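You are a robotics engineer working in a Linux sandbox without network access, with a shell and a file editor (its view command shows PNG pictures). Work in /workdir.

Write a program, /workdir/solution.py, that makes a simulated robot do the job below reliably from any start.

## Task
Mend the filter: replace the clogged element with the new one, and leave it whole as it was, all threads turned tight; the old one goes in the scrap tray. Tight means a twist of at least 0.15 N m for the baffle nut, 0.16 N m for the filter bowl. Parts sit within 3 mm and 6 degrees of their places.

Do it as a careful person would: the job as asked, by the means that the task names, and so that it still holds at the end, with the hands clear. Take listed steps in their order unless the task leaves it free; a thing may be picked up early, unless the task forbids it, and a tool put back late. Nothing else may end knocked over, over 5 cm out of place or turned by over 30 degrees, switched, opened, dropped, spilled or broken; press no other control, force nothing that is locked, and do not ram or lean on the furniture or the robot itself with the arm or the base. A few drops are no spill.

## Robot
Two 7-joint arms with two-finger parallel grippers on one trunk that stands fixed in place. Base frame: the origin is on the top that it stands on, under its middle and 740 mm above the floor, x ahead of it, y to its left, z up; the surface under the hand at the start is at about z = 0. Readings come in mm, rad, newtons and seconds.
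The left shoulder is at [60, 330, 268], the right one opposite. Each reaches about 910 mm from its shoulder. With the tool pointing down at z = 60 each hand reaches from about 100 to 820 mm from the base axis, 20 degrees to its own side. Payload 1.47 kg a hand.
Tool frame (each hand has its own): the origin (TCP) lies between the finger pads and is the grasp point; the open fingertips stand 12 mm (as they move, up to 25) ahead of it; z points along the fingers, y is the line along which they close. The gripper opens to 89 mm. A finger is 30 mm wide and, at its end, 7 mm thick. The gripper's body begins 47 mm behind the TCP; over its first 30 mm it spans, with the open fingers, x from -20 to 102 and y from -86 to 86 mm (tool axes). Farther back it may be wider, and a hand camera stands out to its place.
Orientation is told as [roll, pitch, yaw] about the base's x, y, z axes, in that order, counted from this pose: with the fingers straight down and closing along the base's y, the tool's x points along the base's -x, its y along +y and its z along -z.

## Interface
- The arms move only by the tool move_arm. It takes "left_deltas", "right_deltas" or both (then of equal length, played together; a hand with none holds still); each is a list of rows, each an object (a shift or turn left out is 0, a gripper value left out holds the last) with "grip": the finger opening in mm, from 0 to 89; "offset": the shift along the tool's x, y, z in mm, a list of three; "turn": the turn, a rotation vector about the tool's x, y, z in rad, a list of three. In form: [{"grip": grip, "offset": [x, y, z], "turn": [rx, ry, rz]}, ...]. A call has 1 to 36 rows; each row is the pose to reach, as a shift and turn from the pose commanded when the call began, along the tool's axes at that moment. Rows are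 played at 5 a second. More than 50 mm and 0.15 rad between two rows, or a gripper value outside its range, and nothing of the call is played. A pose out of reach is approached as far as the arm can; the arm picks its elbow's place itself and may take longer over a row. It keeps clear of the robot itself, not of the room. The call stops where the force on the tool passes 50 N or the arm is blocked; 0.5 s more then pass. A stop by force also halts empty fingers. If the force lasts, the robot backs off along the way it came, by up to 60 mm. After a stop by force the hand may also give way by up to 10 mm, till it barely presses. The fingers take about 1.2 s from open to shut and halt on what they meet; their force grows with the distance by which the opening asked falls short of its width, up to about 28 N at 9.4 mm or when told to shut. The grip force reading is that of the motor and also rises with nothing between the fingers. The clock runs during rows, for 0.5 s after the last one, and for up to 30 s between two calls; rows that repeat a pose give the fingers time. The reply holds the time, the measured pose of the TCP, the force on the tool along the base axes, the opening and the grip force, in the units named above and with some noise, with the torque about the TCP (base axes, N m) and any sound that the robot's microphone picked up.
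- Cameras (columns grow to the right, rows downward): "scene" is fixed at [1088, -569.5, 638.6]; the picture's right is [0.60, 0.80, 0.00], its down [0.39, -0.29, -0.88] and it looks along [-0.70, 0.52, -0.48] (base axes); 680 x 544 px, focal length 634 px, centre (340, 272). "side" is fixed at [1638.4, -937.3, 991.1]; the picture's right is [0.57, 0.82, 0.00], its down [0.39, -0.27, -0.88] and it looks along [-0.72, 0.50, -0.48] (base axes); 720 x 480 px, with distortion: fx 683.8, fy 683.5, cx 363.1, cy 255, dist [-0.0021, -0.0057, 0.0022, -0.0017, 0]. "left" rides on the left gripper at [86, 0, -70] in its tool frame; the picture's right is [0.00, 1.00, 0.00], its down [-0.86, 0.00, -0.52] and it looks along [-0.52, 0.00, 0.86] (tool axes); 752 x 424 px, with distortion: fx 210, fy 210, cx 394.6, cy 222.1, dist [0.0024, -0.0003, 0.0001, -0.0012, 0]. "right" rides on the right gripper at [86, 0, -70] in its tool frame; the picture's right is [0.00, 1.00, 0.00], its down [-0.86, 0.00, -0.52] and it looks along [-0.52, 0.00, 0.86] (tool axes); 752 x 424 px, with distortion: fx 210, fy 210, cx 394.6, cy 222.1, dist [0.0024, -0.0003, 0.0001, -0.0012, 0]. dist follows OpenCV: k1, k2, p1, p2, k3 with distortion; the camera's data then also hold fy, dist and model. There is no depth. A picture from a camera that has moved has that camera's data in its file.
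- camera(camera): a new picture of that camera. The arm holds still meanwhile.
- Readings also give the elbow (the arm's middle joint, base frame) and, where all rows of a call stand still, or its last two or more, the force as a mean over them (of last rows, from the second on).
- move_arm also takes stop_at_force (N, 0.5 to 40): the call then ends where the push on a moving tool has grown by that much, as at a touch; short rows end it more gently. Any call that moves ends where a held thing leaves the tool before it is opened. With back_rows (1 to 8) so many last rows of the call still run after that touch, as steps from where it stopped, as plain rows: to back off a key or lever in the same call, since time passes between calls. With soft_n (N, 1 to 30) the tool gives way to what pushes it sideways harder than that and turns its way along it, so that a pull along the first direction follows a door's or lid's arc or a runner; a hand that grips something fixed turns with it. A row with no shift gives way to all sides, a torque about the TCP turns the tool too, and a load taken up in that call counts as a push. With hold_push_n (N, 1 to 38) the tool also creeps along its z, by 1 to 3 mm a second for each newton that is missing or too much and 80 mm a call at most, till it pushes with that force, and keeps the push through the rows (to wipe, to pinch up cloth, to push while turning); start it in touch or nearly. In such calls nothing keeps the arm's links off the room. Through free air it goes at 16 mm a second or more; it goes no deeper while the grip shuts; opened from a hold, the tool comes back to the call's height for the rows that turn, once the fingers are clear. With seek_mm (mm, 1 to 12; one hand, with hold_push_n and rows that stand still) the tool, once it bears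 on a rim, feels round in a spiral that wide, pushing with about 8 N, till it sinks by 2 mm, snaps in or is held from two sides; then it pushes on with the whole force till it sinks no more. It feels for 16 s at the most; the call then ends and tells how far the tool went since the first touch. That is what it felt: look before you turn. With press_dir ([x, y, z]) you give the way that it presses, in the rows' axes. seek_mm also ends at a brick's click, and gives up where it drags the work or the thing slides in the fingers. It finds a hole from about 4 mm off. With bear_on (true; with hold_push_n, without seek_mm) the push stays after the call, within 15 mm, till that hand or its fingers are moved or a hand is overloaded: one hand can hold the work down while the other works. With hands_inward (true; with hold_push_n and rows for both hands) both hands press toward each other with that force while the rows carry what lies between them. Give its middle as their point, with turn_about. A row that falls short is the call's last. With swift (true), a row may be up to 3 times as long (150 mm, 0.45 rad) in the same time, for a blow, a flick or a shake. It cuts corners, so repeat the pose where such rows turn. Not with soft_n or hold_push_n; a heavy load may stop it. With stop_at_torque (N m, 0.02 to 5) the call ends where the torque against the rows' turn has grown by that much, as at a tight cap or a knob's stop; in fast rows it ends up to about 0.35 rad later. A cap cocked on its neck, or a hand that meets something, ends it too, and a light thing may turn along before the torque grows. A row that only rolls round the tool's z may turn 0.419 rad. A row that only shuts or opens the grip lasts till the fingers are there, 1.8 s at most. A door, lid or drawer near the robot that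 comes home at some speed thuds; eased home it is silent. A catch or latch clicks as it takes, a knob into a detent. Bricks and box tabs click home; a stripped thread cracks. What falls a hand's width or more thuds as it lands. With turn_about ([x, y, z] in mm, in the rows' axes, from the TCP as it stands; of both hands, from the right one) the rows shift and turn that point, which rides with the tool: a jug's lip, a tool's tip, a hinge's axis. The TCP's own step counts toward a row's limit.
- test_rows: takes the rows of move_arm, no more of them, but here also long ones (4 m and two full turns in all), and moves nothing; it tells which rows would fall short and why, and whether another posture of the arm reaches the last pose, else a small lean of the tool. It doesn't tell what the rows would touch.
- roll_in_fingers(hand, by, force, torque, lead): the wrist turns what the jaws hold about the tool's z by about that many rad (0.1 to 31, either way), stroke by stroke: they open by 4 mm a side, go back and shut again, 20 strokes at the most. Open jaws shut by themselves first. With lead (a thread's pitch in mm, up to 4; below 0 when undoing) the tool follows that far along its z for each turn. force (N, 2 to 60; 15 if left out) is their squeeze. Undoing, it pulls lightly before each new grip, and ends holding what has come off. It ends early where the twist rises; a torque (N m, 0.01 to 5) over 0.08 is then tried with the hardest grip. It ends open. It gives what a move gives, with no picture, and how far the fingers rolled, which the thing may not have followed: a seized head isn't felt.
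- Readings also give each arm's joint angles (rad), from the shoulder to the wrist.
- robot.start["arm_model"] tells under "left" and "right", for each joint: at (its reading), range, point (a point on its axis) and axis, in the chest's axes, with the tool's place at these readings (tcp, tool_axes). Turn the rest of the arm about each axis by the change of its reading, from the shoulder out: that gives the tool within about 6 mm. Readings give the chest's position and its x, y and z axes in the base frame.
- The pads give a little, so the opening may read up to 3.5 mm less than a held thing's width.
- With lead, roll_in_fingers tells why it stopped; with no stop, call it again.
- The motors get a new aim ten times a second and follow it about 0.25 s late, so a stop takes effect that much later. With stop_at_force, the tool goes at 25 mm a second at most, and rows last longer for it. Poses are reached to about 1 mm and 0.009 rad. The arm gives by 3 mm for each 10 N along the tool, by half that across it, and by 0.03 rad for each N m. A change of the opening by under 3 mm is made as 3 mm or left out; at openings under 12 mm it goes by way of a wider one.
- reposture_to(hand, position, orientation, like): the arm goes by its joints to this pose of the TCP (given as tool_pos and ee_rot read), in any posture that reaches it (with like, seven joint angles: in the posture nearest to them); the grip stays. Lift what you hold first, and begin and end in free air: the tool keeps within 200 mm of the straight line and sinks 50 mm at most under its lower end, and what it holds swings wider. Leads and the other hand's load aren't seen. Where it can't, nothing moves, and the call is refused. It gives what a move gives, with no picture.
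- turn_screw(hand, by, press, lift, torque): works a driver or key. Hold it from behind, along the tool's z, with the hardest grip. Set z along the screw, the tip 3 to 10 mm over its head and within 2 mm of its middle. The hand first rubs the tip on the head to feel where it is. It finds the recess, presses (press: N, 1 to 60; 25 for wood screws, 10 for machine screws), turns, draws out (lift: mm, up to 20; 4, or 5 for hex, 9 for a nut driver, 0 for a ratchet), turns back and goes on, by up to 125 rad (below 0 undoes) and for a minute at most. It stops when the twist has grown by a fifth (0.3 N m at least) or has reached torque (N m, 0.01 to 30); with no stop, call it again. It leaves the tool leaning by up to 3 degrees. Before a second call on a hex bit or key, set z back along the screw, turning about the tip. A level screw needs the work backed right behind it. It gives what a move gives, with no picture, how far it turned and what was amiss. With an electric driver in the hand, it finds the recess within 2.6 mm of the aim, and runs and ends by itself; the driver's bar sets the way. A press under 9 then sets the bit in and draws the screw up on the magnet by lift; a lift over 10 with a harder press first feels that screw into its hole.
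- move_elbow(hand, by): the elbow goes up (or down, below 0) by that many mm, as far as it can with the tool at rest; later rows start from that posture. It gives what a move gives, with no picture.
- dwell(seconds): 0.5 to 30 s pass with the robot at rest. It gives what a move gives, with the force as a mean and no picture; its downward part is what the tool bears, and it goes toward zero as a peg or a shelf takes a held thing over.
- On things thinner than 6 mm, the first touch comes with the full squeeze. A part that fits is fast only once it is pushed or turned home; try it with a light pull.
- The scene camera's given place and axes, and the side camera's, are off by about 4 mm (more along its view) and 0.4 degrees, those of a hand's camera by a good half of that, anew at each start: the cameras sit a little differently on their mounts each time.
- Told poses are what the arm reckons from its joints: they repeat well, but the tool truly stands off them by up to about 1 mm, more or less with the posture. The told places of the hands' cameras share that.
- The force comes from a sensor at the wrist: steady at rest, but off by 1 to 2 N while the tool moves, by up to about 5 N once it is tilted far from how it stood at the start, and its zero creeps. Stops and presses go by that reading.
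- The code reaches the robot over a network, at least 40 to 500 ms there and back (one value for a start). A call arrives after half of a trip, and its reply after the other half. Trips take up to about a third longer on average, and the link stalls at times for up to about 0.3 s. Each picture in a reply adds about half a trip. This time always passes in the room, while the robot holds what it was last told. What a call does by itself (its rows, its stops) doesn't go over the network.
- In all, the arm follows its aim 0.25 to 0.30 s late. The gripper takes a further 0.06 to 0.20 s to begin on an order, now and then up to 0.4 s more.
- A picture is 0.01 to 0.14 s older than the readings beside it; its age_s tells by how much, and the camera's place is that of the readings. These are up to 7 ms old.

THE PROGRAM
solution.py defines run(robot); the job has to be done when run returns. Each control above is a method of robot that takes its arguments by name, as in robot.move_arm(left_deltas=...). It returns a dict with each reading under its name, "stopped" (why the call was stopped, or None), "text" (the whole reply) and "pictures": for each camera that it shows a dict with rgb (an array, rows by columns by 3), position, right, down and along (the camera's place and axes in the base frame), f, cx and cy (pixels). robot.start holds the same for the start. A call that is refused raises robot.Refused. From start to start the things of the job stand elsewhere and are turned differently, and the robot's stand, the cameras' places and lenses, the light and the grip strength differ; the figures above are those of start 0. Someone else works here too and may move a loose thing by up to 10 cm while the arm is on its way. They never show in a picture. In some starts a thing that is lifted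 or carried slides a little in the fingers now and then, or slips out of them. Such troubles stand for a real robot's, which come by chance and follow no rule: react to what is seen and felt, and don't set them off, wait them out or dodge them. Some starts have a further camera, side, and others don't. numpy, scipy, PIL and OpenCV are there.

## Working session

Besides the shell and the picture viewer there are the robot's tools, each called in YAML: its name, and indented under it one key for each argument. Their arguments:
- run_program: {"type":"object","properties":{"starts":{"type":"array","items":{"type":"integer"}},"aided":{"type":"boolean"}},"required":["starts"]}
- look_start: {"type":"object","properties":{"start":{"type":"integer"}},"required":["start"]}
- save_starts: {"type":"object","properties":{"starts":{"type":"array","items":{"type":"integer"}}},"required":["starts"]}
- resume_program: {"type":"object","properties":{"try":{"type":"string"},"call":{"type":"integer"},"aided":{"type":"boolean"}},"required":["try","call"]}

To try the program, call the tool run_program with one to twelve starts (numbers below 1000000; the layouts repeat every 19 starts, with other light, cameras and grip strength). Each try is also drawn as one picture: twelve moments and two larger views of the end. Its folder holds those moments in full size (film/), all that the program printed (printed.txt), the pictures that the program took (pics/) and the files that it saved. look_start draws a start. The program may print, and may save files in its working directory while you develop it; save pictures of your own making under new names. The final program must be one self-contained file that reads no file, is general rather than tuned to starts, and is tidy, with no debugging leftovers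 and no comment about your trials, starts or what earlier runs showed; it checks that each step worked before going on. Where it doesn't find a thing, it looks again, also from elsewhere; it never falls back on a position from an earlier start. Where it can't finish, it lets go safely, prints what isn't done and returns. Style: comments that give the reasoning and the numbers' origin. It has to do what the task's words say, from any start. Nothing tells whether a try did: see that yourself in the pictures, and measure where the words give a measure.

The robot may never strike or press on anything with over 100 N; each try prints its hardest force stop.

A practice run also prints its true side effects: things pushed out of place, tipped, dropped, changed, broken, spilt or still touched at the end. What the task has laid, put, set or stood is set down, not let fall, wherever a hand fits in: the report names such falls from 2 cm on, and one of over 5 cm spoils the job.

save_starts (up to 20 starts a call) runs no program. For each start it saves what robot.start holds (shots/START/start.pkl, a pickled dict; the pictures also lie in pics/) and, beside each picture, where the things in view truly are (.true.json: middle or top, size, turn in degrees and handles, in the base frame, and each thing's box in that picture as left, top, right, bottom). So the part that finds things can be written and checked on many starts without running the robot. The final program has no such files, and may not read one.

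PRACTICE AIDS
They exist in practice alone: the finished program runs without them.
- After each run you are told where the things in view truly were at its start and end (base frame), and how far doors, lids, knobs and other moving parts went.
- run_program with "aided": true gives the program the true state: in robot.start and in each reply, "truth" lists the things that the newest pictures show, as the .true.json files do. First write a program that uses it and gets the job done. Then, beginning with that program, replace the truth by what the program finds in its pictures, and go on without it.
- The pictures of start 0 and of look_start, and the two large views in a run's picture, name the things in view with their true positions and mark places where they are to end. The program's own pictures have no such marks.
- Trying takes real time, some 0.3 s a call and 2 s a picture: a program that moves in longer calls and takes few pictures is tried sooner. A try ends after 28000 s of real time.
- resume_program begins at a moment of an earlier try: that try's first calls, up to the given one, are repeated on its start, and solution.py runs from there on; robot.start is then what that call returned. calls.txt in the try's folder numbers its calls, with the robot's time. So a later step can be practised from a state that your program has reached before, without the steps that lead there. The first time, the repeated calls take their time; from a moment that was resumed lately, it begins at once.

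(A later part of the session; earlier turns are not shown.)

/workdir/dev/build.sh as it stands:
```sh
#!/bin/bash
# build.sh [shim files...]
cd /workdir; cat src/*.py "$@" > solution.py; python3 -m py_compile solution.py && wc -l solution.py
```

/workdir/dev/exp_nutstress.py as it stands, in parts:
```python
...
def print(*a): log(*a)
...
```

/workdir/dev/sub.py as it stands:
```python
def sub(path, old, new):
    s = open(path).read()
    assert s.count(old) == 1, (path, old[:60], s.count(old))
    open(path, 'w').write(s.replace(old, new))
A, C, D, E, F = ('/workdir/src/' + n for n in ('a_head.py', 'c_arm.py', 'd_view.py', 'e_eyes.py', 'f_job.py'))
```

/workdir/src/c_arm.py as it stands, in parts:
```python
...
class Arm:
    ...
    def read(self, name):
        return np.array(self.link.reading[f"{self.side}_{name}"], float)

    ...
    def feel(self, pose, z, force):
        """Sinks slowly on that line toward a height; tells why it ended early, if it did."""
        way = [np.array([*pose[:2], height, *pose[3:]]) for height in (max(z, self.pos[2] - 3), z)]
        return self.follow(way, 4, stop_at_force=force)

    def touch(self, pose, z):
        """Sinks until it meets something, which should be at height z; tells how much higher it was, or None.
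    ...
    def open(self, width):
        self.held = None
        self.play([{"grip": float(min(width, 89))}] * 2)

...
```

```bash
cd /workdir && sed -n 1,330p src/f_job.py
```

```text
# ---------------------------------------------------------------------------------------------------------------------
# The job
# ---------------------------------------------------------------------------------------------------------------------

# Scores of a fit: more than bare bench gives, more than other things give in several views and in one, and too good
# for the thing to be elsewhere.
FAINT, LIKELY, FOUND, SURE = 0.24, 0.32, 0.38, 0.5
# Hands and loads cross the bench this high: over the tallest loose part, wherever someone may have put it.
HOVER = BOWL.height + 18
# Tilts for where the hand can't point straight down: out at arm's length, or close under the shoulder.
TILTS = tuple(np.radians([0, 15, -15, 28, -25, 36, 43, 50]))
# Leans (see Arm) that a part on the bench is gripped with. The two ends of the hand's range are a right angle apart,
# so they can stand a lying part up. Failing that, it is taken from above and laid where they can.
STANDING_LEANS = (*TILTS, *TILT_RANGE)
LYING_LEANS = tuple(tilt + side for tilt in TILTS for side in (-np.pi / 2, np.pi / 2))
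# A stroke that turns the nut over. At its ends the fingers' corners only just stay off the bench.
STROKE_TILTS = np.radians(np.linspace(-22, 50, 7))
# Twists to screw home and then to make sure with. The task asks for 0.15 and 0.16 N m in the thread, and the wrist
# also feels some friction that the thread doesn't get.
HOME_TORQUE, TIGHT_TORQUE = 0.22, 0.3


class Job:
    def __init__(self, robot):
        self.link = Link(robot)
        self.bench = Bench()
        self.arms = [Arm(self.link, self.bench, side) for side in SHOULDERS]
        self.workers = []       # the arm that does the job, and the other if it has room to help
        self.lookout_rolls = cycle([None, np.pi, 2.0, 4.3])
        self.overviews = []     # views of the whole bench
        self.home_heights = {}  # how high over its seat each threaded part felt before it was undone
        self.to_do = [("take off the", GUARD, self.set_aside), ("unscrew the", BOWL, self.set_aside),
                      ("unscrew the", NUT, self.set_aside), ("scrap the", OLD, self.scrap),
                      ("fit the", NEW, self.mount), ("screw on the", NUT, self.mount),
                      ("screw on the", BOWL, self.mount), ("snap on the", GUARD, self.mount)]

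    # ----- Finding things -----

    def look(self, arm):
        return View(self.link.ask("camera", camera=arm.side)["pictures"][arm.side], arm)

    def find(self, thing, views, centre, reach, enough, lying=False):
        """Searches round a centre, where nothing else stands; notes the place and gives what it saw there, or None."""
        bench = self.bench
        views = [view.without(bench.decoys(thing)) for view in views]
        forms = NUT_FORMS if thing is NUT and not self.knows(NUT) else (thing,)
        searches = [(form, grid(centre, reach, form.step, yaws=form.yaws), form.yaws[-1] / len(form.yaws))
                    for form in forms]
        if lying and isinstance(thing, Part) and thing.height > 2 * thing.radius:
            searches.append((thing, grid(centre, reach, 7, thing.radius, np.arange(14) * np.pi / 7, np.pi / 2), 0.45))
        results = []
        for form, guesses, turn in searches:
            if isinstance(thing, Part):
                guesses[bench.off_tray(guesses) < 0, 2] += TRAY_FLOOR
                middles = placed(UP[None] * thing.height / 2, guesses)[:, 0] * (1, 1, 0)
                guesses = guesses[bench.on_top(middles) & (bench.clearance(middles, (thing,)) > thing.radius - 5)]
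            pose, score = search(form, views, guesses, turn)
            # With more forms to try, a chance match is likelier, so the others have to match clearly better.
            results.append((pose, score if form is thing else 0.85 * score, form))
        pose, score, form = best_of(results)
        if score <= enough:
            return None
        bench.places[thing] = pose
        return form

    def find_near(self, thing, view, wanted=True):
        """Finds a thing where it was last seen, or within the 100 and a bit that someone may have moved it.

        A part beside the hand's way may just be hidden, so it takes a sure match to believe that it has moved.
        """
        last = self.bench.places[thing]
        turn = 0.05 if len(thing.yaws) > 1 or last[4] else 0
        values, score = fit(thing, [view], last, (3, 3, 0, turn, 0), passes=3)
        enough = max(score, FOUND) if wanted or thing is TRAY else SURE
        if score < SURE and self.find(thing, [view], last, 120, enough, lying=wanted):
            return True
        if score > FAINT:
            self.bench.places[thing] = values[:5]
        return score > FAINT

    def survey(self, things, fallen=False):
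        """Looks over the whole bench with both hands, turned another way each time, till the things are found."""
        # From so high a part is ten pixels wide. In the end a faint match will do, since a closer look follows.
        for least in (FOUND, FOUND, FOUND, LIKELY, LIKELY):
            roll = next(self.lookout_rolls)
            for arm in self.arms:
                with suppress(Setback):
                    arm.park(roll)
            views = [self.look(arm) for arm in self.arms]
            self.overviews += views
            for thing in things:
                enough = SURE if thing is LEAFLET else least
                if thing not in self.bench.places:
                    self.find(thing, views, (550, 0), 650 if fallen else 520, enough, fallen)
            if all(thing in self.bench.places for thing in things):
                return
        missing = [thing.name for thing in things if thing not in self.bench.places and thing is not LEAFLET]
        if missing:
            raise Setback("can't find the " + " or the ".join(missing))

    def knows(self, thing):
        return thing in (*self.bench.places, *self.bench.stack, *(arm.held for arm in self.arms))

    def locate(self, thing):
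        """Looks for a lost thing from three sides of where the hand missed it, then round about, then all over."""
        if self.knows(thing):
            return
        arm = min(self.workers, key=lambda arm: arm.pos[2])
        centre, views = arm.pad, []
        for roll in (np.pi, 1.6, 4.7):
            if arm.go_to(centre, 260, roll):
                views.append(self.look(arm))
                if self.find(thing, views[-1:], centre, 200, FOUND, lying=True):
                    return
        if len(views) > 1 and self.find(thing, views, centre, 220, LIKELY, lying=True):
            return
        # A station has to be ahead of the trunk, and not so near the shoulder that the arm folds up.
        ring = centre + 250 * heading(np.arange(6) * np.pi / 3)
        for station in ring[self.bench.on_top(ring) & (ring[:, 0] > 100) & (arm.distance(ring) > 220)]:
            if arm.go_to(station, 260, np.pi) and self.find(thing, [self.look(arm)], station, 200, FOUND, lying=True):
                return
        self.survey([thing], fallen=True)

    def inspect_nut(self):
        """Tells which way up the nut lies. From one side its three forms look much alike, so it takes three views."""
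        place = self.bench.places[NUT]
        arm = min(self.workers, key=lambda arm: arm.distance(place))
        self.use(arm)
        station = place[:3] - 60 * heading(arm.bearing(place))
        views = [self.look(arm) for roll in (np.pi, 1.6, 4.7) if arm.go_to(station, HOVER + 30, roll)]
        if views:
            del self.bench.places[NUT]
            form = self.find(NUT, views, place, 24, FAINT)
            if form:
                self.bench.places[form] = self.bench.places.pop(NUT)

    def calibrate(self, arm):
        """Measures the filter's axis and the arm's camera mount together; tells whether they match well.

        The camera is told only to about 2.5 mm and 0.25 degrees. That error turns with the hand and the filter doesn't,
        so views from four sides and two heights tell them apart.
        """
        rough = self.bench.places[FILTER]
        stations = [(3.2, 245), (4.3, 180), (2.1, 195), (1.0, 260)]
        views = [self.look(arm) for roll, z in stations if arm.go_to(rough, z, roll)]
        # The plate's edges are faint, so each of its turns is tried.
        guess, _ = best_of(fit(FILTER, views[:2], (*rough[:3], yaw, 0), (6, 6, 0, 0.16)) for yaw in FILTER.yaws)
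        values, score = fit(FILTER, views, guess, (3, 3, 0, 0.05, 0, 2, 2, 3, 0.004, 0.004, 0.004), passes=4)
        if len(views) < 3 or score < SURE:
            return False
        self.bench.places[FILTER], arm.mount = values[:5], values[5:]
        return True

    def get_bearings(self):
        """Finds everything, and gives the job to the arm that is nearer to the filter."""
        bench = self.bench
        self.survey([LEAFLET, FILTER, TRAY, NEW])
        arm, other = sorted(self.arms, key=lambda arm: arm.distance(bench.places[FILTER]))
        if not self.calibrate(arm):
            del bench.places[FILTER]
            raise Setback("can't make out the filter from near by")
        self.workers = [arm]
        if LEAFLET in bench.places:
            # The leaflet stands toward the wall. An arm needs 330 between its shoulder and the wall for its elbow.
            bench.back = np.sign(bench.local(FILTER, bench.places[LEAFLET])[1])
            if WALL - bench.back * bench.local(FILTER, other.shoulder)[1] > 330:
                self.workers.append(other)

    def review(self, arm, wanted=None):
        """Checks the loose things round the hand; tells whether any of them has moved."""
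        view, moved = self.look(arm), False
        view.hide(arm.pos + 1.15 * arm.load @ arm.axes.T)
        near = [thing for thing, pose in self.bench.places.items()
                if thing not in (FILTER, LEAFLET) and np.linalg.norm(pose[:2] - arm.pos[:2]) < 220]
        for thing in sorted(near, key=lambda thing: (thing is not TRAY, thing is not wanted)):
            last = self.bench.places[thing]
            if not self.find_near(thing, view, thing is wanted) and thing is wanted:
                # It may be glare that hides it, so the next look is from another side.
                arm.shunned.append(arm.pose)
                del self.bench.places[thing]
                raise Setback(f"the {thing.name} isn't where it was")
            change = self.bench.places[thing] - last
            moved |= bool(np.linalg.norm(change[:3]) > 5 or abs(wrap(change[3])) > 0.05)
        return moved

    def in_hand(self, arm, guess, spread):
        """Where the held part's foot is seen in the tool frame, near a guess and with the fingers pointing down."""
        values, _ = fit(arm.held, [self.look(arm)], (*(arm.pos + arm.axes @ guess), 0, 0), spread, passes=3)
        return arm.axes.T @ (values[:3] - arm.pos)

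    # ----- On the bench -----

    def use(self, arm):
        """Only one hand is down at a time, so the arms never meet."""
        for other in self.arms:
            if other is not arm:
                other.park()

    def approach(self, arm, aims, width, wanted=None):
        """Brings the hand over the best of aims() and looks round, anew if things have moved; gives the pose below."""
        self.use(arm)
        for _ in range(4):
            plan = arm.plan(aims(), HOVER, width, without=(wanted,) if isinstance(wanted, Part) else ())
            if plan is None:
                return None
            arm.travel(plan[0], width)
            if not self.review(arm, wanted):
                break
        return plan[1]

    def grip_aims(self, arm, part, leans):
        """A standing part can be gripped at any roll, a lying one only across its axis."""
        pose = self.bench.places[part]
        point = placed(UP[None] * part.hold, pose)[0]
        if not pose[4] and part is not TIPPED_NUT:
            return arm.around([point], leans)
        return [(*point, pose[3] + turn, lean + pose[4] * np.cos(turn)) for turn in (0, np.pi) for lean in leans]

    def pick(self, arm, part, leans):
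        """Grips a part on the bench and leaves the hand there; tells whether the arm could get at it."""
        # 12 of play to each side is twice what the part may be off without that counting as a move.
        width = part.width + 24
        pose = self.approach(arm, lambda: self.grip_aims(arm, part, leans), width, part)
        if pose is None:
            return False
        # A second look from just over the part is good to 1 mm, and shows if it was moved at the last moment.
        place = self.bench.places[part]
        aim = placed(UP[None] * part.hold, place)[0]
        pose[:2] = (aim - PAD_AHEAD * tool_axes(*pose[3:])[:, 2])[:2]
        arm.level(pose, pose[2] + part.height - part.hold + 45, 30)
        seen = self.find_near(part, self.look(arm))
        change = placed(UP[None] * part.hold, self.bench.places[part])[0] - aim
        if not seen or np.linalg.norm(change) > 6:
            arm.shunned.append(pose)
            raise Setback(f"the {part.name} has moved")
        pose[:2] += change[:2]
        arm.level(pose, arm.pos[2] - 15)
        if arm.feel(pose, pose[2], 6) or arm.pos[2] > pose[2] + 3:
            arm.shunned.append(pose)
            raise Setback(f"the fingers didn't get down round the {part.name}")
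        del self.bench.places[part]
        if not arm.close_on(part):
            # In glare the nut's two faces look alike; the width tells which of them is up.
            for form in (NUT, UPTURNED_NUT):
                if part in NUT_FORMS and abs(arm.width - form.width) < 3:
                    self.bench.places[form] = place
                    raise Setback("the nut lies another way up than it seemed to")
            raise Setback(f"the fingers missed the {part.name}")
        arm.held, arm.lean = part, pose[4] - place[4] * np.sign(np.cos(pose[3] - place[3]))
        return True

    def drag(self, arm, part):
        """Lays the shut fingertips on a part and draws it toward open bench; tells whether the arm could get at it.

        They move along their width of 30, so that a rolling part stays under them.
        """
        place = self.bench.places[part]
        middle = placed(UP[None] * part.height / 2, place)[0]
        yaws = np.arange(16) * np.pi / 8
        gaps = [self.bench.clearance(at(middle, 0) + far * heading(yaws), (part,)) for far in (15, 30, 60)]
        yaw = yaws[np.argmax(np.sum(gaps, axis=0))]
        # The end of the fingers, tilted or not, touches the part at its own middle.
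        tips = [(turn, tilt, tool_axes(turn, tilt)[:, 2]) for turn in (yaw, yaw + np.pi) for tilt in TILTS]
        reach = tip_reach(0) - PAD_AHEAD + (part.radius if place[4] else part.height / 2)
        aims = [(*(middle - reach * along), turn, tilt) for turn, tilt, along in tips]
        pose = self.approach(arm, lambda: aims, 0, part)
        if pose is None:
            return False
        arm.level(pose, pose[2] + 15, 30)
        arm.feel(pose, pose[2] - 8, 3)
        arm.follow([arm.pose + (*(26 * heading(yaw)), 0, 0)], 4, hold_push_n=4)
        arm.level(arm.pose, pose[2] + HOVER)
        self.bench.places[part] = place + (*(15 * heading(yaw)), 0, 0)
        self.review(arm, part)
        return True

    def lift(self, arm):
        pose = arm.pose
        arm.level(pose, pose[2] + HOVER)

    def free_spots(self, arms, tilts):
        """The best places for a part: bare bench, near the filter, well away from the rest, and easy at these tilts."""
        centre = self.bench.places[FILTER]
        spots = grid(centre, 280, 20)
        spots = spots[np.linalg.norm(spots[:, :2] - centre[:2], axis=1) < 290]
        rings = placed(round_body((45, 0))[::3], spots)
        views = [view.without(self.bench.decoys()) for view in self.overviews]
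        bare = np.any([view.shows_bench(rings) for view in views], axis=0).all(axis=1)
        gap = np.minimum(self.bench.clearance(spots[:, :3]), self.bench.off_tray(spots))
        # The hand needs 70 round a part. With 150, it still fits after someone has moved one thing toward another.
        cost = np.linalg.norm(spots[:, :2] - centre[:2], axis=1) / 4 + 500 * ~bare
        cost += 3 * np.maximum(70 - gap, 0) + 0.7 * np.maximum(150 - gap, 0)
        for arm, tilt in product(arms, tilts):
            poses = spots + (0, 0, 30, 0, tilt)
            poses[:, 3] = arm.bearing(poses) + np.pi
            cost += arm.strain(poses) + 5 * np.maximum(20 - arm.room(poses, 70), 0)
        return spots[np.argsort(cost)[:6], :3]

    def bench_aims(self, arm, part, users):
        """Aims that stand the held part on the bench, or else lay it so that it is easy to stand up from there."""
        if within_tilt(arm.lean):
            later = STROKE_TILTS[[0, -1]] if part in (UPTURNED_NUT, TIPPED_NUT) else [0]
            return arm.around(self.free_spots(users, {arm.lean, *later}) + UP * part.hold, [arm.lean])
        tilt = arm.lean - np.sign(arm.lean) * np.pi / 2
        aims = np.array(arm.around(self.free_spots(users, {0, tilt}) + UP * part.radius, [tilt]))
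        next_costs = []
        for then in TILT_RANGE:
            # One of the two tilts that stand it up comes from its other end.
            change = (0, 0, 0, np.pi * (then * arm.lean > 0), then - tilt)
            next_costs.append(self.workers[0].rate(aims + change, HOVER, part.width + 24)[1])
        costs = np.min(next_costs, axis=0) + arm.rate(aims, HOVER, part.width + 12)[1] / 10
        return aims[np.argsort(costs)[:12]]

    def tray_aims(self, arm, tilts):
        spots = [(0, 0), (-20, 0), (20, 0), (-35, 0), (35, 0), (0, -18), (0, 18)]
        points = placed(np.array([at(spot, TRAY_FLOOR + OLD.hold) for spot in spots]), self.bench.places[TRAY])
        return arm.around(points, tilts)

    def put_down(self, arm, aims, wanted=None):
        """Sets the held part down at one of aims() and looks whether it stays; tells whether the arm got there."""
        part, width = arm.held, arm.held.width + 12
        pose = self.approach(arm, aims, width, wanted)
        if pose is None:
            return False
        # The fingers open only once the part is felt to rest.
        arm.level(pose, pose[2] + part.give + 10, 30)
        high = arm.touch(pose, pose[2])
        if high is None or high > part.give:
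```

```bash
cd /workdir && sed -n 331,760p src/f_job.py
```

```text
            arm.shunned.append(pose)
            raise Setback(f"the {part.name} didn't come to rest")
        arm.open(width)
        place = np.array([*arm.pad[:2], TRAY_FLOOR if wanted is TRAY else 0, 0, 0])
        if abs(pose[4] - arm.lean) > 1:
            yaw = pose[3] + np.pi * (pose[4] < arm.lean)
            place += (*-part.hold * heading(yaw)[:2], part.radius, yaw, np.pi / 2)
        self.bench.places[part] = place
        arm.level(pose, pose[2] + HOVER, 30)
        self.review(arm, part)
        return True

    # ----- On the filter -----

    def over_filter(self, arm, part, width, tilt=0.0, unwound=False):
        """Brings the hand over the filter; gives the pose that holds the part home."""
        self.use(arm)
        point = at(self.bench.places[FILTER], part.seat + part.hold)
        # Empty fingertips stay 25 over the stack.
        hover = self.bench.lift_off(part) if arm.held else self.bench.stack_top + 25 + 13 - point[2]
        plan = arm.plan(arm.around([point], [tilt]), hover, width, without=(FILTER,))
        if plan is None:
            raise Setback("the filter is out of reach")
        arm.travel(plan[0], width)
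        if arm.twisted and not unwound:
            arm.unwind()
            return self.over_filter(arm, part, width, tilt, unwound=True)
        return plan[1]

    def height_of(self, arm, part, pose, most):
        """Feels with both fingertips how high over its seat a threaded part is, or None if it isn't there."""
        width, face = part.face
        home = part.seat + face + tip_reach(width)
        arm.level(pose, home + most + 5)
        arm.open(width)
        high = arm.touch(pose, home)
        arm.level(pose, arm.pos[2] + 6)
        return high

    def roll(self, arm, part, by, force, **limit):
        """Turns a part along its thread; gives how far the fingers rolled and why they stopped, if they did."""
        lead = part.pitch if by > 0 else -part.pitch
        reply = self.link.move("roll_in_fingers", hand=arm.side, by=by, force=force, lead=lead, **limit)
        return abs(reply["fingers rolled"]), reply["stopped"] or ""

    def unscrew(self, arm, part, pose, high):
        """Rolls to 2 rad short of the thread's end, and crosses that end in one long stroke of the wrist.

        A part that is let go when it is already off its thread tips a little, and jams if it is rolled on.
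        """
        left, stop = 2 * np.pi * (part.rest - high) / part.pitch - 2, ""
        while left > 0.1:
            # A moderate squeeze undoes a thread that is just tight; the hardest is for when that gets nowhere.
            turn, stop = self.roll(arm, part, -1, 55, torque=0.8) if stop else self.roll(arm, part, -min(left, 31), 30)
            if "come off" in stop:
                return
            left -= max(turn, 1)
        high = max(high, part.rest - part.pitch / np.pi)
        start = np.array([*pose[:2], pose[2] + high, arm.bearing(pose) + np.pi - 2.2, 0])
        # The stroke follows the thread and rises 1.5 more, which pulls with about 5 N.
        end = start + (0, 0, 0.7 * part.pitch + 1.5, 4.4, 0)
        for _ in range(3):
            arm.open(part.width + 16)
            if arm.follow([start], 10) or not arm.close_on(part) or arm.follow([end], 10):
                break
            if not arm.feel(end, end[2] + 12, 7) and abs(arm.width - part.width) < 3:
                return
        raise Setback(f"the {part.name} doesn't come off its thread")

    def take_off(self, arm, part, tilt=0.0):
        """Pulls or unscrews the uppermost part from the filter and lifts it clear."""
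        width = part.width + 26
        pose = self.over_filter(arm, part, width, tilt)
        high = self.height_of(arm, part, pose, part.rim) if part.pitch else 0.0
        if high is not None:
            self.home_heights.setdefault(part, high)
            arm.open(width)
            if arm.feel(pose, pose[2] + high, 6) and arm.feel(pose, pose[2] + high, 8):
                raise Setback(f"the fingers didn't get down round the {part.name}")
        if high is None or not arm.close_on(part):
            self.bench.stack.remove(part)
            raise Setback(f"the {part.name} isn't on the filter")
        if part.pitch:
            self.unscrew(arm, part, pose, high - self.home_heights[part])
        self.bench.stack.remove(part)
        arm.held, arm.lean = part, tilt
        # Slowly at first, for the guard's catch; on the way up the wrist turns back to the middle of its range.
        arm.level(arm.pose, arm.pos[2] + 20, 5)
        stop = arm.level(pose, pose[2] + self.bench.lift_off(part))
        if stop:
            raise Setback(f"the {part.name} doesn't lift off: {stop}")

    def lower_on(self, arm, part, pose, gripped):
        """Lowers the held part till it rests on its thread, catch or seat.

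        If it stops high, it has either slid down in the fingers or stands off centre on the rim or the stud. Only then
        does it feel its way, for one that is on already would be dragged askew.
        """
        rest, limit = pose[2] + part.rest, min(0.45 * (part.rim - part.rest), 3)
        arm.level(pose, min(pose[2] + part.rim + part.give, arm.pos[2]))
        high = arm.touch(pose, rest)
        if high is not None and high > limit:
            # Comparing two looks cancels the camera's errors.
            slid = self.in_hand(arm, gripped + 3 * UP, (0.3, 0.3, 5))[2] - gripped[2]
            if slid > part.height / 4:
                raise Setback(f"the {part.name} has slid too far in the fingers")
            if high - slid > limit:
                arm.play([{}] * 5, hold_push_n=6, seek_mm=4)
                # Feeling its way takes it 80 down at the most, which is less than the guard has to go.
                if arm.pos[2] - rest - slid > limit:
                    arm.touch(arm.pose, rest + slid)
            high = arm.pos[2] - rest - slid
        if high is None or high > limit + 0.7:
            raise Setback(f"the {part.name} didn't go on")

    def screw_home(self, arm, part, pose):
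        """A thread that binds early is crossed, so the twist counts only with the part back at its old height."""
        thread, rolled, stop = 2 * np.pi * part.rest / part.pitch, 0.0, ""
        while not stop and rolled < thread + 15:
            turn, stop = self.roll(arm, part, 31, 30, torque=HOME_TORQUE)
            rolled += max(turn, 1)
        seated = "torque" in stop and rolled > thread / 2
        if seated:
            # The pads may slip just short of this twist, so it needn't be reached; a second go gains a few degrees.
            for _ in range(2):
                self.roll(arm, part, 1, 30, torque=TIGHT_TORQUE)
        high = self.height_of(arm, part, pose, part.rim)
        if not seated or high is None or high - self.home_heights[part] > 1.5:
            raise Setback(f"the {part.name} didn't screw home")

    def snap_home(self, arm, part, pose, snaps):
        """The catch takes 17 to 24 N, more than the grip is sure to hold, so the fingertips press on the rim.

        At 30 N they would be wedged off it. They are a close fit round the bowl, and open before they rise.
        """
        width, face = part.face
        rim = part.seat + part.rest + face + tip_reach(width)
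        arm.level(pose, rim + 8)
        arm.open(width)
        arm.level(pose, rim + 1)
        for push in (18, 21, 24, 27):
            if self.link.snaps == snaps:
                arm.play([{}] * 8, hold_push_n=push)
        arm.play([{}] * 8, hold_push_n=1)
        arm.open(part.width + 12)

    # ----- The steps -----

    def right_nut(self, part):
        """Turns the nut by its flange, in strokes of 72 degrees like a ratchet's.

        One takes it from its knob onto its side, where it rests while the hand swings back; the next tips it home.
        """
        arm, width, tilts = self.workers[0], part.width + 24, STROKE_TILTS

        def aims():
            first, last = (np.array(self.grip_aims(arm, part, [tilt])) for tilt in tilts[[0, -1]])
            return first[np.argsort(sum(arm.rate(some, HOVER, width, (part,))[1] for some in (first, last)))[:3]]

        def pinch(tilt, height):
            # The flange's middle is held this near the fingers' end, so that their corners stay off the bench.
            point = at(place, height) - tool_axes(pose[3], tilt) @ (-3, 0, tip_reach(part.width) - 4)
            return np.array([*point, pose[3], tilt])

        self.set_aside(part)
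        pose = self.approach(arm, aims, width, part)
        place = self.bench.places.pop(part)
        if pose is None:
            raise Setback("there is no room to turn the nut over")
        # The heights of the flange's middle before and after each stroke follow from the nut's size.
        strokes = [(12.5, 15.6), (15.6, 10.6)]
        if part is TIPPED_NUT:
            # The knob has to rise, whichever way it points.
            strokes, tilts = strokes[1:], tilts[::-1] if np.cos(pose[3] - place[3]) > 0 else tilts
        swing = [pinch(tilt, 32) for tilt in tilts]
        arm.follow(swing[:1], 30)
        for before, after in strokes:
            start, end = pinch(tilts[0], before), pinch(tilts[-1], after)
            if arm.feel(start, start[2], 6) or not arm.close_on(part) or arm.follow(swing, 10):
                raise Setback("the nut didn't turn over")
            arm.touch(end, end[2])
            arm.open(width)
            arm.follow(swing[::-1], 10)
        self.lift(arm)

    def recover(self, part):
        """Sees to it that the hands are free for a part, and that one which has got away can be taken again."""
        for arm in self.arms:
            if arm.held not in (None, part):
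                self.set_aside(arm.held)
        if part is not NUT:
            return self.locate(part)
        for _ in range(4):
            if self.knows(NUT):
                return
            for form in filter(self.knows, (UPTURNED_NUT, TIPPED_NUT)):
                self.right_nut(form)
            self.locate(NUT)
            self.inspect_nut()
        raise Setback("the nut isn't seen to lie on its flange")

    def make_room(self, part):
        """Moves a taller part that crowds this one, or else this one; tells whether a hand could get at either."""
        places = self.bench.places
        for other in (GUARD, BOWL):
            if other in places and other.height > part.height and np.hypot(*(places[other] - places[part])[:2]) < 100:
                self.set_aside(other)
                return True
        return any(self.drag(arm, part) for arm in self.workers)

    def grasp(self, part, tilt=0.0):
        """Gets a part into a hand from wherever it is; gives that arm."""
        self.recover(part)
        for arm in self.arms:
            if arm.held is part:
                return arm
        if part in self.bench.stack:
            self.take_off(self.workers[0], part, tilt)
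            return self.workers[0]
        # The clogged element may as well lie in the tray.
        choices = (LYING_LEANS, STANDING_LEANS) if part is OLD else (STANDING_LEANS, LYING_LEANS)
        for _ in range(3):
            for arm, leans in product(self.workers, choices):
                if self.pick(arm, part, leans):
                    self.lift(arm)
                    return arm
            if not self.make_room(part):
                break
        # What was seen there may be something else, so the next try starts from the best match on the whole bench.
        del self.bench.places[part]
        self.survey([part], fallen=True)
        raise Setback(f"the {part.name} is out of reach")

    def set_aside(self, part, for_arms=()):
        """Puts a part on the bench, in easy reach of the working arm and of these."""
        arm = self.grasp(part)
        if not self.put_down(arm, lambda: self.bench_aims(arm, part, {arm, self.workers[0], *for_arms})):
            raise Setback(f"there is no way to set the {part.name} down")

    def turn_over(self, part):
        """Lays down a part that stands on its head; it is then stood up like any other."""
        self.set_aside(part)
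        arm = self.workers[0]
        if self.pick(arm, part, TILT_RANGE):
            arm.lean -= np.sign(arm.lean) * np.pi
            self.lift(arm)
            self.set_aside(part)

    def scrap(self, part):
        """Sets a part down in the tray; if that is out of the working arm's reach, the other takes over."""
        self.locate(TRAY)
        self.locate(part)
        # One that has fallen in gets one try at being set down properly.
        if part in self.bench.fallen or not self.bench.in_tray(part):
            self.bench.fallen.discard(part)
            # The element is gripped at the tilt that the hand will have in the tray, so that it stands up there.
            plan = self.workers[0].plan(self.tray_aims(self.workers[0], TILTS), HOVER, part.width + 12)
            arm = self.grasp(part, plan[1][4] if plan else 0.0)
            if not any(self.put_down(arm, lambda: self.tray_aims(arm, tilts), TRAY) for tilts in ([arm.lean], TILTS)):
                self.set_aside(part, self.workers)
                arm = self.workers[-1]
                if self.pick(arm, part, TILTS + LYING_LEANS):
                    self.lift(arm)
                    self.put_down(arm, lambda: self.tray_aims(arm, TILTS), TRAY)
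        if not self.bench.in_tray(part):
            raise Setback(f"the {part.name} isn't in the tray")

    def pick_straight(self, arm, part):
        """Grips a part upright and from straight above, by way of better places if need be."""
        for _ in range(4):
            self.recover(part)
            if part in self.bench.places and self.pick(arm, part, [0.0]):
                return
            self.set_aside(part)
        raise Setback(f"the {part.name} can't be gripped from above")

    def mount(self, part):
        """Takes a part from the bench and puts it home on the filter."""
        arm = self.workers[0]
        self.pick_straight(arm, part)
        gripped = self.in_hand(arm, UP * (PAD_AHEAD + part.hold), (2.5, 2.5))
        self.lift(arm)
        pose = self.over_filter(arm, part, part.width)
        snaps = self.link.snaps
        self.lower_on(arm, part, pose, gripped)
        self.bench.stack.append(part)
        arm.held = None
        if part.pitch:
            self.screw_home(arm, part, pose)
        else:
            arm.open(part.width + 12)
        if part is GUARD:
            self.snap_home(arm, part, pose, snaps)
        arm.level(pose, self.bench.stack_top + 45)
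        if part is GUARD and self.link.snaps == snaps:
            # Its two ends look alike, but only one has the catch; after a fall it may be the wrong way up.
            self.turn_over(part)
            raise Setback(f"the {part.name} didn't snap home")

    def back_off(self, unwind):
        """After a setback: frees an empty hand from whatever it has closed on, and raises it clear of everything."""
        for arm in self.arms:
            if arm.pos[2] < 245:
                if not arm.held:
                    arm.open(arm.width + 14)
                if arm.level(arm.pose, 250):
                    arm.level(arm.pose, 250)
            if unwind and arm.pos[2] < 500:
                arm.unwind()

    def insist(self, step, *arguments):
        """Tries a step up to twelve times. A setback that comes twice running may be due to the arm's posture."""
        last, again = None, False
        for attempt in range(12):
            if attempt % 4 == 0:
                for arm in self.arms:
                    arm.shunned.clear()
            try:
                if last:
                    self.back_off(unwind=again)
                return step(*arguments)
            except Setback as setback:
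                print(f"Setback: {setback}.")
                last, again = str(setback), str(setback) == last and not again
        raise Setback(last)

    def mend(self):
        self.insist(self.get_bearings)
        while self.to_do:
            _, part, step = self.to_do[0]
            self.insist(step, part)
            del self.to_do[0]

    def withdraw(self):
        """Sets down what is still held and takes the hands away."""
        if self.to_do:
            self.back_off(unwind=False)
        for arm in self.arms:
            if arm.held:
                self.set_aside(arm.held)
        for arm in self.arms:
            arm.park()


def run(robot):
    job = Job(robot)
    try:
        job.mend()
        print("The filter is mended.")
    except Setback:
        print("Not done: " + "; ".join(f"{verb} {part.name}" for verb, part, _ in job.to_do) + ".")
    try:
        job.insist(job.withdraw)
    except Setback:
        print("The hands couldn't be taken away.")
```

```bash
cd /workdir && cat src/d_view.py src/e_eyes.py; cat dev/shim.py; echo ------; cat dev/drops.py; echo ------; cat dev/exp_nutstress.py
```

```text
# ---------------------------------------------------------------------------------------------------------------------
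# Seeing
# ---------------------------------------------------------------------------------------------------------------------

def sample(image, pixels):
    """An image's values at any array of pixel places, and 0 outside it. (remap limits the length of a row.)"""
    count = pixels[..., 0].size
    flat = np.zeros((-(-count // 1000) * 1000, 2), np.float32)
    flat[:count] = pixels.reshape(-1, 2)
    values = cv2.remap(image, flat.reshape(-1, 1000, 2), None, cv2.INTER_LINEAR)
    return values.reshape(-1, *image.shape[2:])[:count].reshape(pixels.shape[:-1] + image.shape[2:])


class View:
    """A hand camera's picture, in log colours relative to the grey bench so that light and colour cast drop out."""

    def __init__(self, picture, arm):
        self.position = np.array(picture["position"], float)
        self.axes = np.array([picture[name] for name in ("right", "down", "along")])
        self.focal = np.array([picture["f"], picture.get("fy", picture["f"])])
        self.centre = np.array([picture["cx"], picture["cy"]])
        self.dist = picture.get("dist", np.zeros(5))
        self.mount = arm.mount
        rgb = np.asarray(picture["rgb"], np.float32) + 1
        self.clear = np.pad(np.ones(np.subtract(rgb.shape[:2], 4), np.float32), 2)    # 0 where nothing can be seen
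        self.hide_hand(arm)
        # Most of what lies ahead between the shoulders is bare bench.
        pixels = self.project(grid((440, 0), 320, 12)[:, :3])
        bench = sample(rgb, pixels)[sample(self.clear, pixels) > 0.99]
        if len(bench) < 100:
            bench = rgb[self.clear > 0][::50]
        grey = np.median(bench / bench[:, 1:2], axis=0) * np.median(bench[:, 1])
        # The 0.15 keeps the grain of black things small.
        self.colour = cv2.GaussianBlur(np.log(rgb / grey + 0.15).astype(np.float32), (0, 0), 0.8)
        # The change over three pixels, which is about the width of a blurred edge.
        self.slopes = [cv2.Sobel(self.colour, -1, *order, scale=3 / 8) for order in ((1, 0), (0, 1))]

    def project(self, points, mount_change=0.0):
        mount = self.mount + mount_change
        axes = Rotation.from_rotvec(mount[3:]).as_matrix() @ self.axes
        local = (points - self.position - mount[:3] @ self.axes) @ axes.T
        x, y = np.moveaxis(local[..., :2] / np.maximum(local[..., 2:], 1), -1, 0).clip(-3, 3)
        k1, k2, p1, p2, k3 = self.dist
        r2 = x * x + y * y
        gain = 1 + r2 * (k1 + r2 * (k2 + r2 * k3))
        return self.centre + self.focal * np.stack([x * gain + 2 * p1 * x * y + p2 * (r2 + 2 * x * x),
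                                                    y * gain + 2 * p2 * x * y + p1 * (r2 + 2 * y * y)], axis=-1)

    def hide(self, points):
        """Leaves the convex body with these points out of all matching."""
        points = points[(points - self.position) @ self.axes[2] > 1]
        if len(points) > 2:
            cv2.fillConvexPoly(self.clear, cv2.convexHull(self.project(points).round().astype(np.int32)), 0)

    def without(self, bodies):
        view = copy(self)
        view.clear = self.clear.copy()
        for points in bodies:
            view.hide(points)
        return view

    def hide_hand(self, arm):
        half, tip = arm.width / 2, tip_reach(arm.width)
        # A finger's sections from tip to root, as (inner y, outer y, z), and then the palm.
        cuts = [(half, half + 8, tip + 1), (half, half + 14, tip - 22), (half, half + 27, tip - 42),
                (min(half, 25), half + 45, -50)]
        blocks = [[(x, side * y, z) for x in (-17, 17) for inner, outer, z in pair for y in (inner - 1, outer + 1)]
                  for side in (-1, 1) for pair in zip(cuts, cuts[1:])]
        blocks.append([(x, y, z) for x in (-20, 31) for y in (-60, 60) for z in (-47, -65)])
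        for block in blocks:
            self.hide(arm.pos + np.array(block) @ arm.axes.T)

    def shows_bench(self, points):
        """Whether each point is in sight and as grey as the bench; floor and walls are 0.3 or more off grey."""
        pixels = self.project(points)
        return (sample(self.clear, pixels) > 0.99) & (np.ptp(sample(self.colour, pixels), axis=-1) < 0.15)


def grid(centre, reach, step, z=0.0, yaws=(0,), tilt=0.0):
    """Poses on a square grid."""
    x, y = (np.arange(middle - reach, middle + reach + 1, step) for middle in centre[:2])
    return np.stack(np.meshgrid(x, y, z, yaws, tilt), axis=-1).reshape(-1, 5).astype(float)


def squash(values):
    """Limits values to 1 either way, so that many faint edges outweigh one glaring one."""
    return values / np.sqrt(1 + values * values)


def strength(change):
    """How strong a change of colour is. Hue counts more than brightness, which shadows change too."""
    return squash(np.linalg.norm(change @ np.array([[1, 1, 1], [-3, 0, 3], [-2, 4, -2]]).T / 0.9, axis=-1))


def rough_scores(thing, views, poses):
    """For each pose, how well the colours a step inside and outside of the thing's patches differ as they should."""
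    total, seen = np.zeros((2, len(poses)))
    patches = thing.shown(poses[0, 4])
    for points, colour in patches:
        points = points[::max(len(points) // 12, 1)]
        spokes = points - points.mean(axis=0)
        step = 1.1 * thing.step * unit(spokes)
        inner = placed(points - np.where(abs(step) < abs(spokes), step, spokes), poses)
        outer = placed(points + step, poses)
        for view in views:
            image = np.dstack([view.colour @ colour, view.clear]).astype(np.float32)
            inside, outside = sample(image, view.project(inner)), sample(image, view.project(outer))
            clear = inside[..., 1] * outside[..., 1]
            total += np.mean(clear * squash(inside[..., 0] - outside[..., 0]), axis=1)
            seen += np.mean(clear, axis=1)
    # A guess that is mostly hidden must not win on the few points that show.
    return total / np.maximum(seen + 0.1 * len(patches), len(patches))


OUTLINE_POINTS = 48


def outline(view, patch, pose):
    """Evenly spaced points of a patch on its outline in a picture, with the inward direction at each."""
    pixels = view.project(placed(patch, pose)).astype(np.float32)
    hull = cv2.convexHull(pixels, returnPoints=False)[:, 0]
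    hull = np.r_[hull, hull[0]]
    sides = np.diff(pixels[hull], axis=0)
    gone = np.r_[0, np.cumsum(np.linalg.norm(sides, axis=1) + 1e-3)]
    marks = np.interp((np.arange(OUTLINE_POINTS) + 0.5) / OUTLINE_POINTS * gone[-1], gone, np.arange(len(hull)))
    side, share = marks.astype(int), marks[:, None] % 1
    points = patch[hull[side]] * (1 - share) + patch[hull[side + 1]] * share
    return points, unit(sides[side] @ [[0, 1], [-1, 0]] + 1e-6)


def edge_matcher(patches, view, values, steps):
    """A function that tells, for trial changes of the values, how sharp and how rightly coloured the outline is.

    The values are the thing's pose and a change of the camera's mount; a change is counted in these steps. The outline
    is drawn once and taken to move in proportion, so that hundreds of trials cost little.
    """
    points, inward = (np.vstack(x) for x in zip(*[outline(view, patch, values) for patch, _ in patches]))
    colours = np.repeat([colour for _, colour in patches], OUTLINE_POINTS, axis=0)
    pixels = np.array([view.project(placed(points, v), v[5:]) for v in (values, *(values + steps / 100))])
    clear = sample(view.clear, pixels[0]) > 0.99
    pixels, inward, colours = pixels[:, clear], inward[clear], colours[clear]

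    def match(changes):
        there = pixels[0] + np.tensordot(changes, 100 * (pixels[1:] - pixels[0]), 1)
        x, y = (sample(slope, there) for slope in view.slopes)
        across, along = x * inward[:, :1] + y * inward[:, 1:], x * inward[:, 1:] - y * inward[:, :1]
        return strength(across) - strength(along), squash(np.einsum("tpc,pc->tp", across, colours))

    return match if clear.any() else None


def fit(thing, views, guess, spread, passes=2):
    """Fits a thing's outline to the edges in the views, near a guess that may be off by about its spread.

    Trials are drawn round the best so far and narrowed to their best tenth. Five spreads free the pose, and six more
    the camera's mount. Gives the values and a score: about 0.4 to 0.8 on the thing, under 0.35 on others.
    """
    guess, spread = (np.pad(np.array(x, float), (0, 11 - len(x))) for x in (guess, spread))
    patches, steps = thing.shown(guess[4]), np.diag(spread)[spread > 0]
    best, scatter = np.zeros(len(steps)), np.eye(len(steps))
    random = np.random.default_rng(0)
    for _ in range(passes):
        anchor = best
        matchers = [m for m in (edge_matcher(patches, view, guess + anchor @ steps, steps) for view in views) if m]
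        if not matchers:
            return guess, 0.0
        scatter = scatter + 0.02 * np.eye(len(steps))
        for _ in range(7):
            trials = random.multivariate_normal(best, scatter, 400)
            sharp, coloured = (np.hstack(x) for x in zip(*[match(trials - anchor) for match in matchers]))
            # An edge of the wrong colour still draws the outline, since what lies behind a thing isn't always bench.
            merit = np.mean(sharp + np.maximum(coloured, 0), axis=1) - 0.004 * np.sum(trials ** 2, axis=1)
            chosen = np.argsort(-merit)[:40]
            best, scatter = trials[chosen].mean(axis=0), 0.8 * np.cov(trials[chosen].T) + 0.2 * scatter
    # A lying thing has fewer outlines, which match more easily.
    evidence = (sharp + coloured)[chosen[0]] / 2 * (0.75 if guess[4] else 1)
    return guess + best @ steps, evidence.sum() / max(len(evidence), 0.83 * OUTLINE_POINTS * len(patches))


def best_of(fits):
    return max(fits, key=lambda result: result[1])


def search(thing, views, guesses, turn):
    """Fits the most promising of many guesses, which are a turn apart in yaw; gives the best pose and its score."""
    if not len(guesses):
        return None, 0.0
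    scores = np.hstack([rough_scores(thing, views, some) for some in np.array_split(guesses, len(guesses) // 8000 + 1)])
    found = []
    for _ in range(8):
        guess = guesses[np.argmax(scores)]
        values, score = fit(thing, views, guess, 0.6 * np.array([thing.step, thing.step, 0, turn, 0]))
        found.append((values[:5], score))
        near = np.linalg.norm(guesses[:, :2] - guess[:2], axis=1) < 2.5 * thing.step
        scores[near & (abs(wrap(guesses[:, 3] - guess[3])) <= 1.5 * turn)] = -1
    return best_of(found)


# ======== practice shim ========
import pickle, time, builtins, traceback, functools
_run = run
_LOG = open('log.txt', 'w')
def log(*a): builtins.print(*a, file=_LOG, flush=True)
def print(*a): builtins.print(*a); log(*a)
SHOTS = []; JOB = []
def _fmt(x):
    if isinstance(x, Thing): return x.name
    if isinstance(x, Arm): return x.side
    if isinstance(x, (np.ndarray, float)): return str(np.round(x, 2).tolist())
    if isinstance(x, tuple) and len(x) < 3: return '(' + ','.join(map(_fmt, x)) + ')'
    return str(x)[:60] if isinstance(x, (str, int, bool, np.bool_, type(None))) else '_'
def _trace(cls, name, before=False):
    f = getattr(cls, name)
    def g(self, *a, **k):
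        if before: log('>>', name, *map(_fmt, a))
        t = time.process_time(); r = f(self, *a, **k)
        if not before: log('--', name, *map(_fmt, a), '->', _fmt(r if name != 'plan' or r is None else r[1]), f'cpu {time.process_time() - t:.1f}')
        return r
    setattr(cls, name, g)
for n in ('right_nut', 'inspect_nut', 'make_room', 'turn_over', 'snap_home', 'set_aside', 'scrap', 'mount', 'pick', 'drag', 'take_off', 'unscrew', 'put_down', 'survey', 'locate', 'back_off'): _trace(Job, n, True)
for n in ('in_hand', 'height_of', 'roll', 'review'): _trace(Job, n)
for n in ('plan', 'touch', 'go_to'): _trace(Arm, n)
_fit, _search = fit, search
_depth = [0]
def fit(thing, views, guess, spread, passes=2):
    r = _fit(thing, views, guess, spread, passes)
    if not _depth[0]: log('   fit', thing.name, _fmt(r[0][:len(spread)]), 'd', _fmt(r[0][:3] - np.array(guess)[:3]), f's={r[1]:.2f}')
    return r
def search(thing, views, guesses, turn):
    _depth[0] = 1; r = _search(thing, views, guesses, turn); _depth[0] = 0
    log('   search', thing.name, len(guesses), _fmt(r[0]), f's={r[1]:.2f}'); return r
_look = Job.look
def look(self, arm):
    ask = self.link.ask
    def spy(c, **k):
        r = ask(c, **k)
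        import sys
        SHOTS.append(dict(tag=sys._getframe(3).f_code.co_name, pic=r['pictures'][arm.side], cam=arm.side, side=arm.side, pos=arm.pos, axes=arm.axes, width=arm.width, mount=arm.mount, held=arm.held and arm.held.name, truth={t['name']: t for t in r.get('truth', [])}, places={t.name: p for t, p in self.bench.places.items()}))
        log('   shot', len(SHOTS) - 1); return r
    self.link.ask = spy
    try: return _look(self, arm)
    finally: del self.link.ask
Job.look = look
_move = Link.move
def move(self, control, **k):
    r = _move(self, control, **k)
    for a in JOB[0].arms:
        if a.side + '_deltas' in k or k.get('hand') == a.side:
            extra = [l[:150] for l in r['text'].split('\n') if not l.startswith(('stops so far', 'left_', 'right_', 'chest', 'time_s', 'left joints', 'right joints'))]
            p = a.pose
            log(f"  {r['time_s']} {a.side[0]} {control[:4]} {np.round(p[:3], 1).tolist()} roll={p[3] - a.bearing(p):.2f} t={p[4]:.2f} w={a.width} F={r[a.side + '_force']} J={np.round(a.read('joint angles')[[0, 2, 4]], 1).tolist()}", extra or '')
    return r
Link.move = move
_lower_on = Job.lower_on
def lower_on(self, arm, part, pose, gripped):
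    _lower_on(self, arm, part, pose, gripped)
    log('   SLIDE', part.name, _fmt(self.in_hand(arm, gripped + 3 * UP, (0.3, 0.3, 5)) - gripped), 'high', _fmt(arm.pos[2] - pose[2] - part.rest))
Job.lower_on = lower_on
_trace(Arm, 'unwind', True)
_init = Job.__init__
def init(self, robot): JOB.append(self); _init(self, robot)
Job.__init__ = init
def run(robot):
    try:
        _run(robot)
        if 'after' in globals(): after(JOB[0], robot)
    except Exception:
        print(traceback.format_exc()[-900:])
    finally:
        log('CPU', time.process_time()); pickle.dump(SHOTS, open('shots.pkl', 'wb'))
------


# forced drops in mid-carry
_travel = Arm.travel
DROPS = {}
def travel(self, way, width):
    if 'rng' not in DROPS:
        DROPS['rng'] = rng = np.random.default_rng(int(self.link.robot.start['left_tool_pos'][0] * 10 + self.link.robot.start['right_tool_pos'][2] * 1000))
        DROPS['todo'] = [DROP_PARTS[i] for i in rng.permutation(len(DROP_PARTS))[:DROP_COUNT]]
    rng = DROPS['rng']
    if self.held and self.held in DROPS['todo'] and (self.held in (OLD, NEW) or self.held not in DROPS and rng.random() < .5 or self.held in DROPS):
        part = self.held
        DROPS['todo'].remove(part)
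        poses = self.spaced(way, 30, 0.13, ease=True)
        k = int(len(poses) * rng.uniform(0.15, 0.7))
        rows = self.rows_to(poses[:k + 4][:30])
        rows[min(k, len(rows) - 2)]['grip'] = part.width + 10
        rows += [dict(rows[-1], grip=part.width + 10)] * 2 + [dict(rows[-1], grip=0)] * 3
        try: self.play(rows)
        finally:
            self.link.robot.dwell(seconds=2)
            t = [t for t in self.link.robot.camera(camera='scene').get('truth', []) if t['name'] == part.name]
            print('DROPPED', part.name, 'from', np.round(poses[min(k + 1, len(poses) - 1)][:3]), 'to', t and (t[0]['centre'], t[0]['tilt']))
    if self.held: DROPS[self.held] = 1
    return _travel(self, way, width)
Arm.travel = travel
DROP_PARTS, DROP_COUNT = [GUARD, BOWL, OLD, NEW], 1
------


# repeated forced drops toward obstacles
def print(*a): log(*a)
def _run(robot):
    job = Job(robot); bench = job.bench
    rng = np.random.default_rng(int(robot.start['left_tool_pos'][0] * 10 + robot.start['right_tool_pos'][2] * 1000) + SEED)
    job.insist(job.get_bearings)
    parts = list(PARTS)
    for p in (GUARD, BOWL, NUT):
        job.insist(job.set_aside, p)
    def truth(part):
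        for cam in ('scene', job.workers[0].side):
            t = [t for t in robot.camera(camera=cam).get('truth', []) if t['name'] == part.name]
            if t: return np.array(t[0]['centre'], float), t[0]['tilt']
        return None, None
    res = []
    for k in range(ROUNDS):
        if not parts: break
        part = parts[k % len(parts)]
        try:
            def take():
                job.pick_straight(job.workers[0], part); job.lift(job.workers[0])
            job.insist(take)
        except Setback as e:
            res.append(f'{part.name[-5:]} FAILpick'); parts.remove(part); continue
        arm = job.workers[0]
        spots = grid(bench.places[FILTER], 260, 10)[:, :3]
        gap = bench.clearance(spots) - part.radius
        spots = spots[(gap > GAP[0]) & (gap < GAP[1]) & (arm.distance(spots) > 230) & (arm.distance(spots) < 650) & (spots[:, 0] > 120) & (bench.off_tray(spots) > 0) & bench.on_top(spots)]
        for _ in range(60):
            p = spots[rng.integers(len(spots))]
            ways = heading(np.arange(16) * np.pi / 8); w = ways[np.argmin(bench.clearance(p + 15 * ways))]
            start = np.array([*(p - 40 * w)[:2], HEIGHT + part.hold + 12, 0, rng.uniform(0.5, 0.95)]); start[3] = arm.bearing(start) + np.pi
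            if arm.room(np.array([start + (*(d * w), 0, 0) for d in (0, 30, 60)]), part.width).min() < 10: continue
            way = arm.route(start, part.width)
            if way is not None and arm.can_follow(way): break
        try:
            arm.travel(way, part.width)
            rows = arm.rows_to([start + (*(d * w), 0, 0) for d in (15, 30, 45, 60, 60, 60)]); rows[0]['grip'] = part.width + 10
            arm.play(rows + [dict(rows[-1], grip=0)] * 4)
        except Setback: pass
        robot.dwell(seconds=3)
        c, tilt = truth(part)
        tag = f"{part.name[-5:]} " + (f"t{tilt} z{c[2]:.0f} gap{bench.clearance(at(c, 0)[None])[0] - part.radius:.0f}" if c is not None else '?')
        log('DROPPED', tag, c); t0 = job.link.reading['time_s']; n0 = dict(COUNT)
        try:
            job.back_off(False); job.insist(job.set_aside, part)
            c, tilt = truth(part); ok = f'ok t{tilt}'
        except Setback as e:
            ok = 'FAIL ' + str(e)[-18:]; parts.remove(part)
            with suppress(Setback): job.back_off(False)
        res.append(f"{tag} {ok} " + ' '.join(f'{n}{COUNT[n] - n0[n]}' for n in COUNT if COUNT[n] > n0[n])); log('RESULT', res[-1])
    builtins.print('; '.join(res))
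    job.insist(job.withdraw)
COUNT = dict(make_room=0, back_off=0, survey=0, right_nut=0)
def _count(name):
    f = getattr(Job, name)
    def g(self, *a, **k): COUNT[name] += 1; return f(self, *a, **k)
    setattr(Job, name, g)
for n in COUNT: _count(n)
PARTS, ROUNDS, SEED, GAP, HEIGHT = [NUT], 6, 0, (70, 160), 90
_inspect = Job.inspect_nut
def inspect_nut(self):
    _inspect(self)
    t = SHOTS[-1]['truth'].get('baffle nut')
    log('INSPECT', [(p.name, _fmt(v)) for p, v in self.bench.places.items() if 'nut' in p.name], t and (t['centre'], t['tilt'], t['yaw']))
Job.inspect_nut = inspect_nut
```

```bash
cd /workdir && cp -r src dev/src_049 && python3 - <<'EOF'
import sys; sys.path.insert(0,'dev')
from sub import *
sub(F, """        # The heights of the flange's middle before and after each stroke follow from the nut's size.
        strokes = [(12.5, 15.6), (15.6, 10.6)]""", """        # The heights of the flange's middle before and after each stroke follow from the nut's size. A stroke ends 1.5
        # short of where the nut rests, so that the fingers aren't pressed onto the bench.
        strokes = [(12.5, 17.0), (15.6, 12.1)]""")
sub(F, "            arm.touch(end, end[2])\n", "            arm.feel(end, end[2], 3)\n")
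EOF
awk 'length > 120 {print FILENAME": "FNR": "length}' src/*.py; python3 -m pyflakes --version 2>/dev/null; dev/build.sh dev/shim.py dev/exp_nutstress.py
```

```text
1583 solution.py
```

```bash
cd /workdir && ls runs | sed 's/_start.*//' | uniq -c | tail -14; for r in 038 039 040 041 046; do for f in runs/${r}_start*/log.txt; do [ -f $f ] && python3 - $f <<'EOF'
import sys,re
t=open(sys.argv[1]).read()
J=[list(map(float,m.split(','))) for m in re.findall(r'J=\[([^\]]*)\]',t)]
n=sum(abs(j[1])>1.4 for j in J); m=sum(abs(j[2])>1.9 for j in J)
if n or m: print(sys.argv[1],len(J),n,m,t.count('>> unwind'))
EOF
done; done
```

```text
      6 035
     10 036
     12 037
      4 038
     12 039
      6 040
     12 041
     12 042
      1 043
     12 044
     10 045
     11 046
      1 047
      1 048
runs/039_start393/log.txt 150 3 0 0
runs/039_start397/log.txt 229 1 3 2
runs/040_start412/log.txt 160 4 0 0
runs/046_start0/log.txt 385 170 53 1
runs/046_start1/log.txt 294 27 5 7
runs/046_start12/log.txt 350 69 13 2
runs/046_start13/log.txt 466 115 42 1
runs/046_start14/log.txt 318 223 51 1
runs/046_start16/log.txt 128 52 41 10
runs/046_start17/log.txt 188 22 25 10
runs/046_start3/log.txt 364 75 69 1
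runs/046_start6/log.txt 461 28 30 3
```

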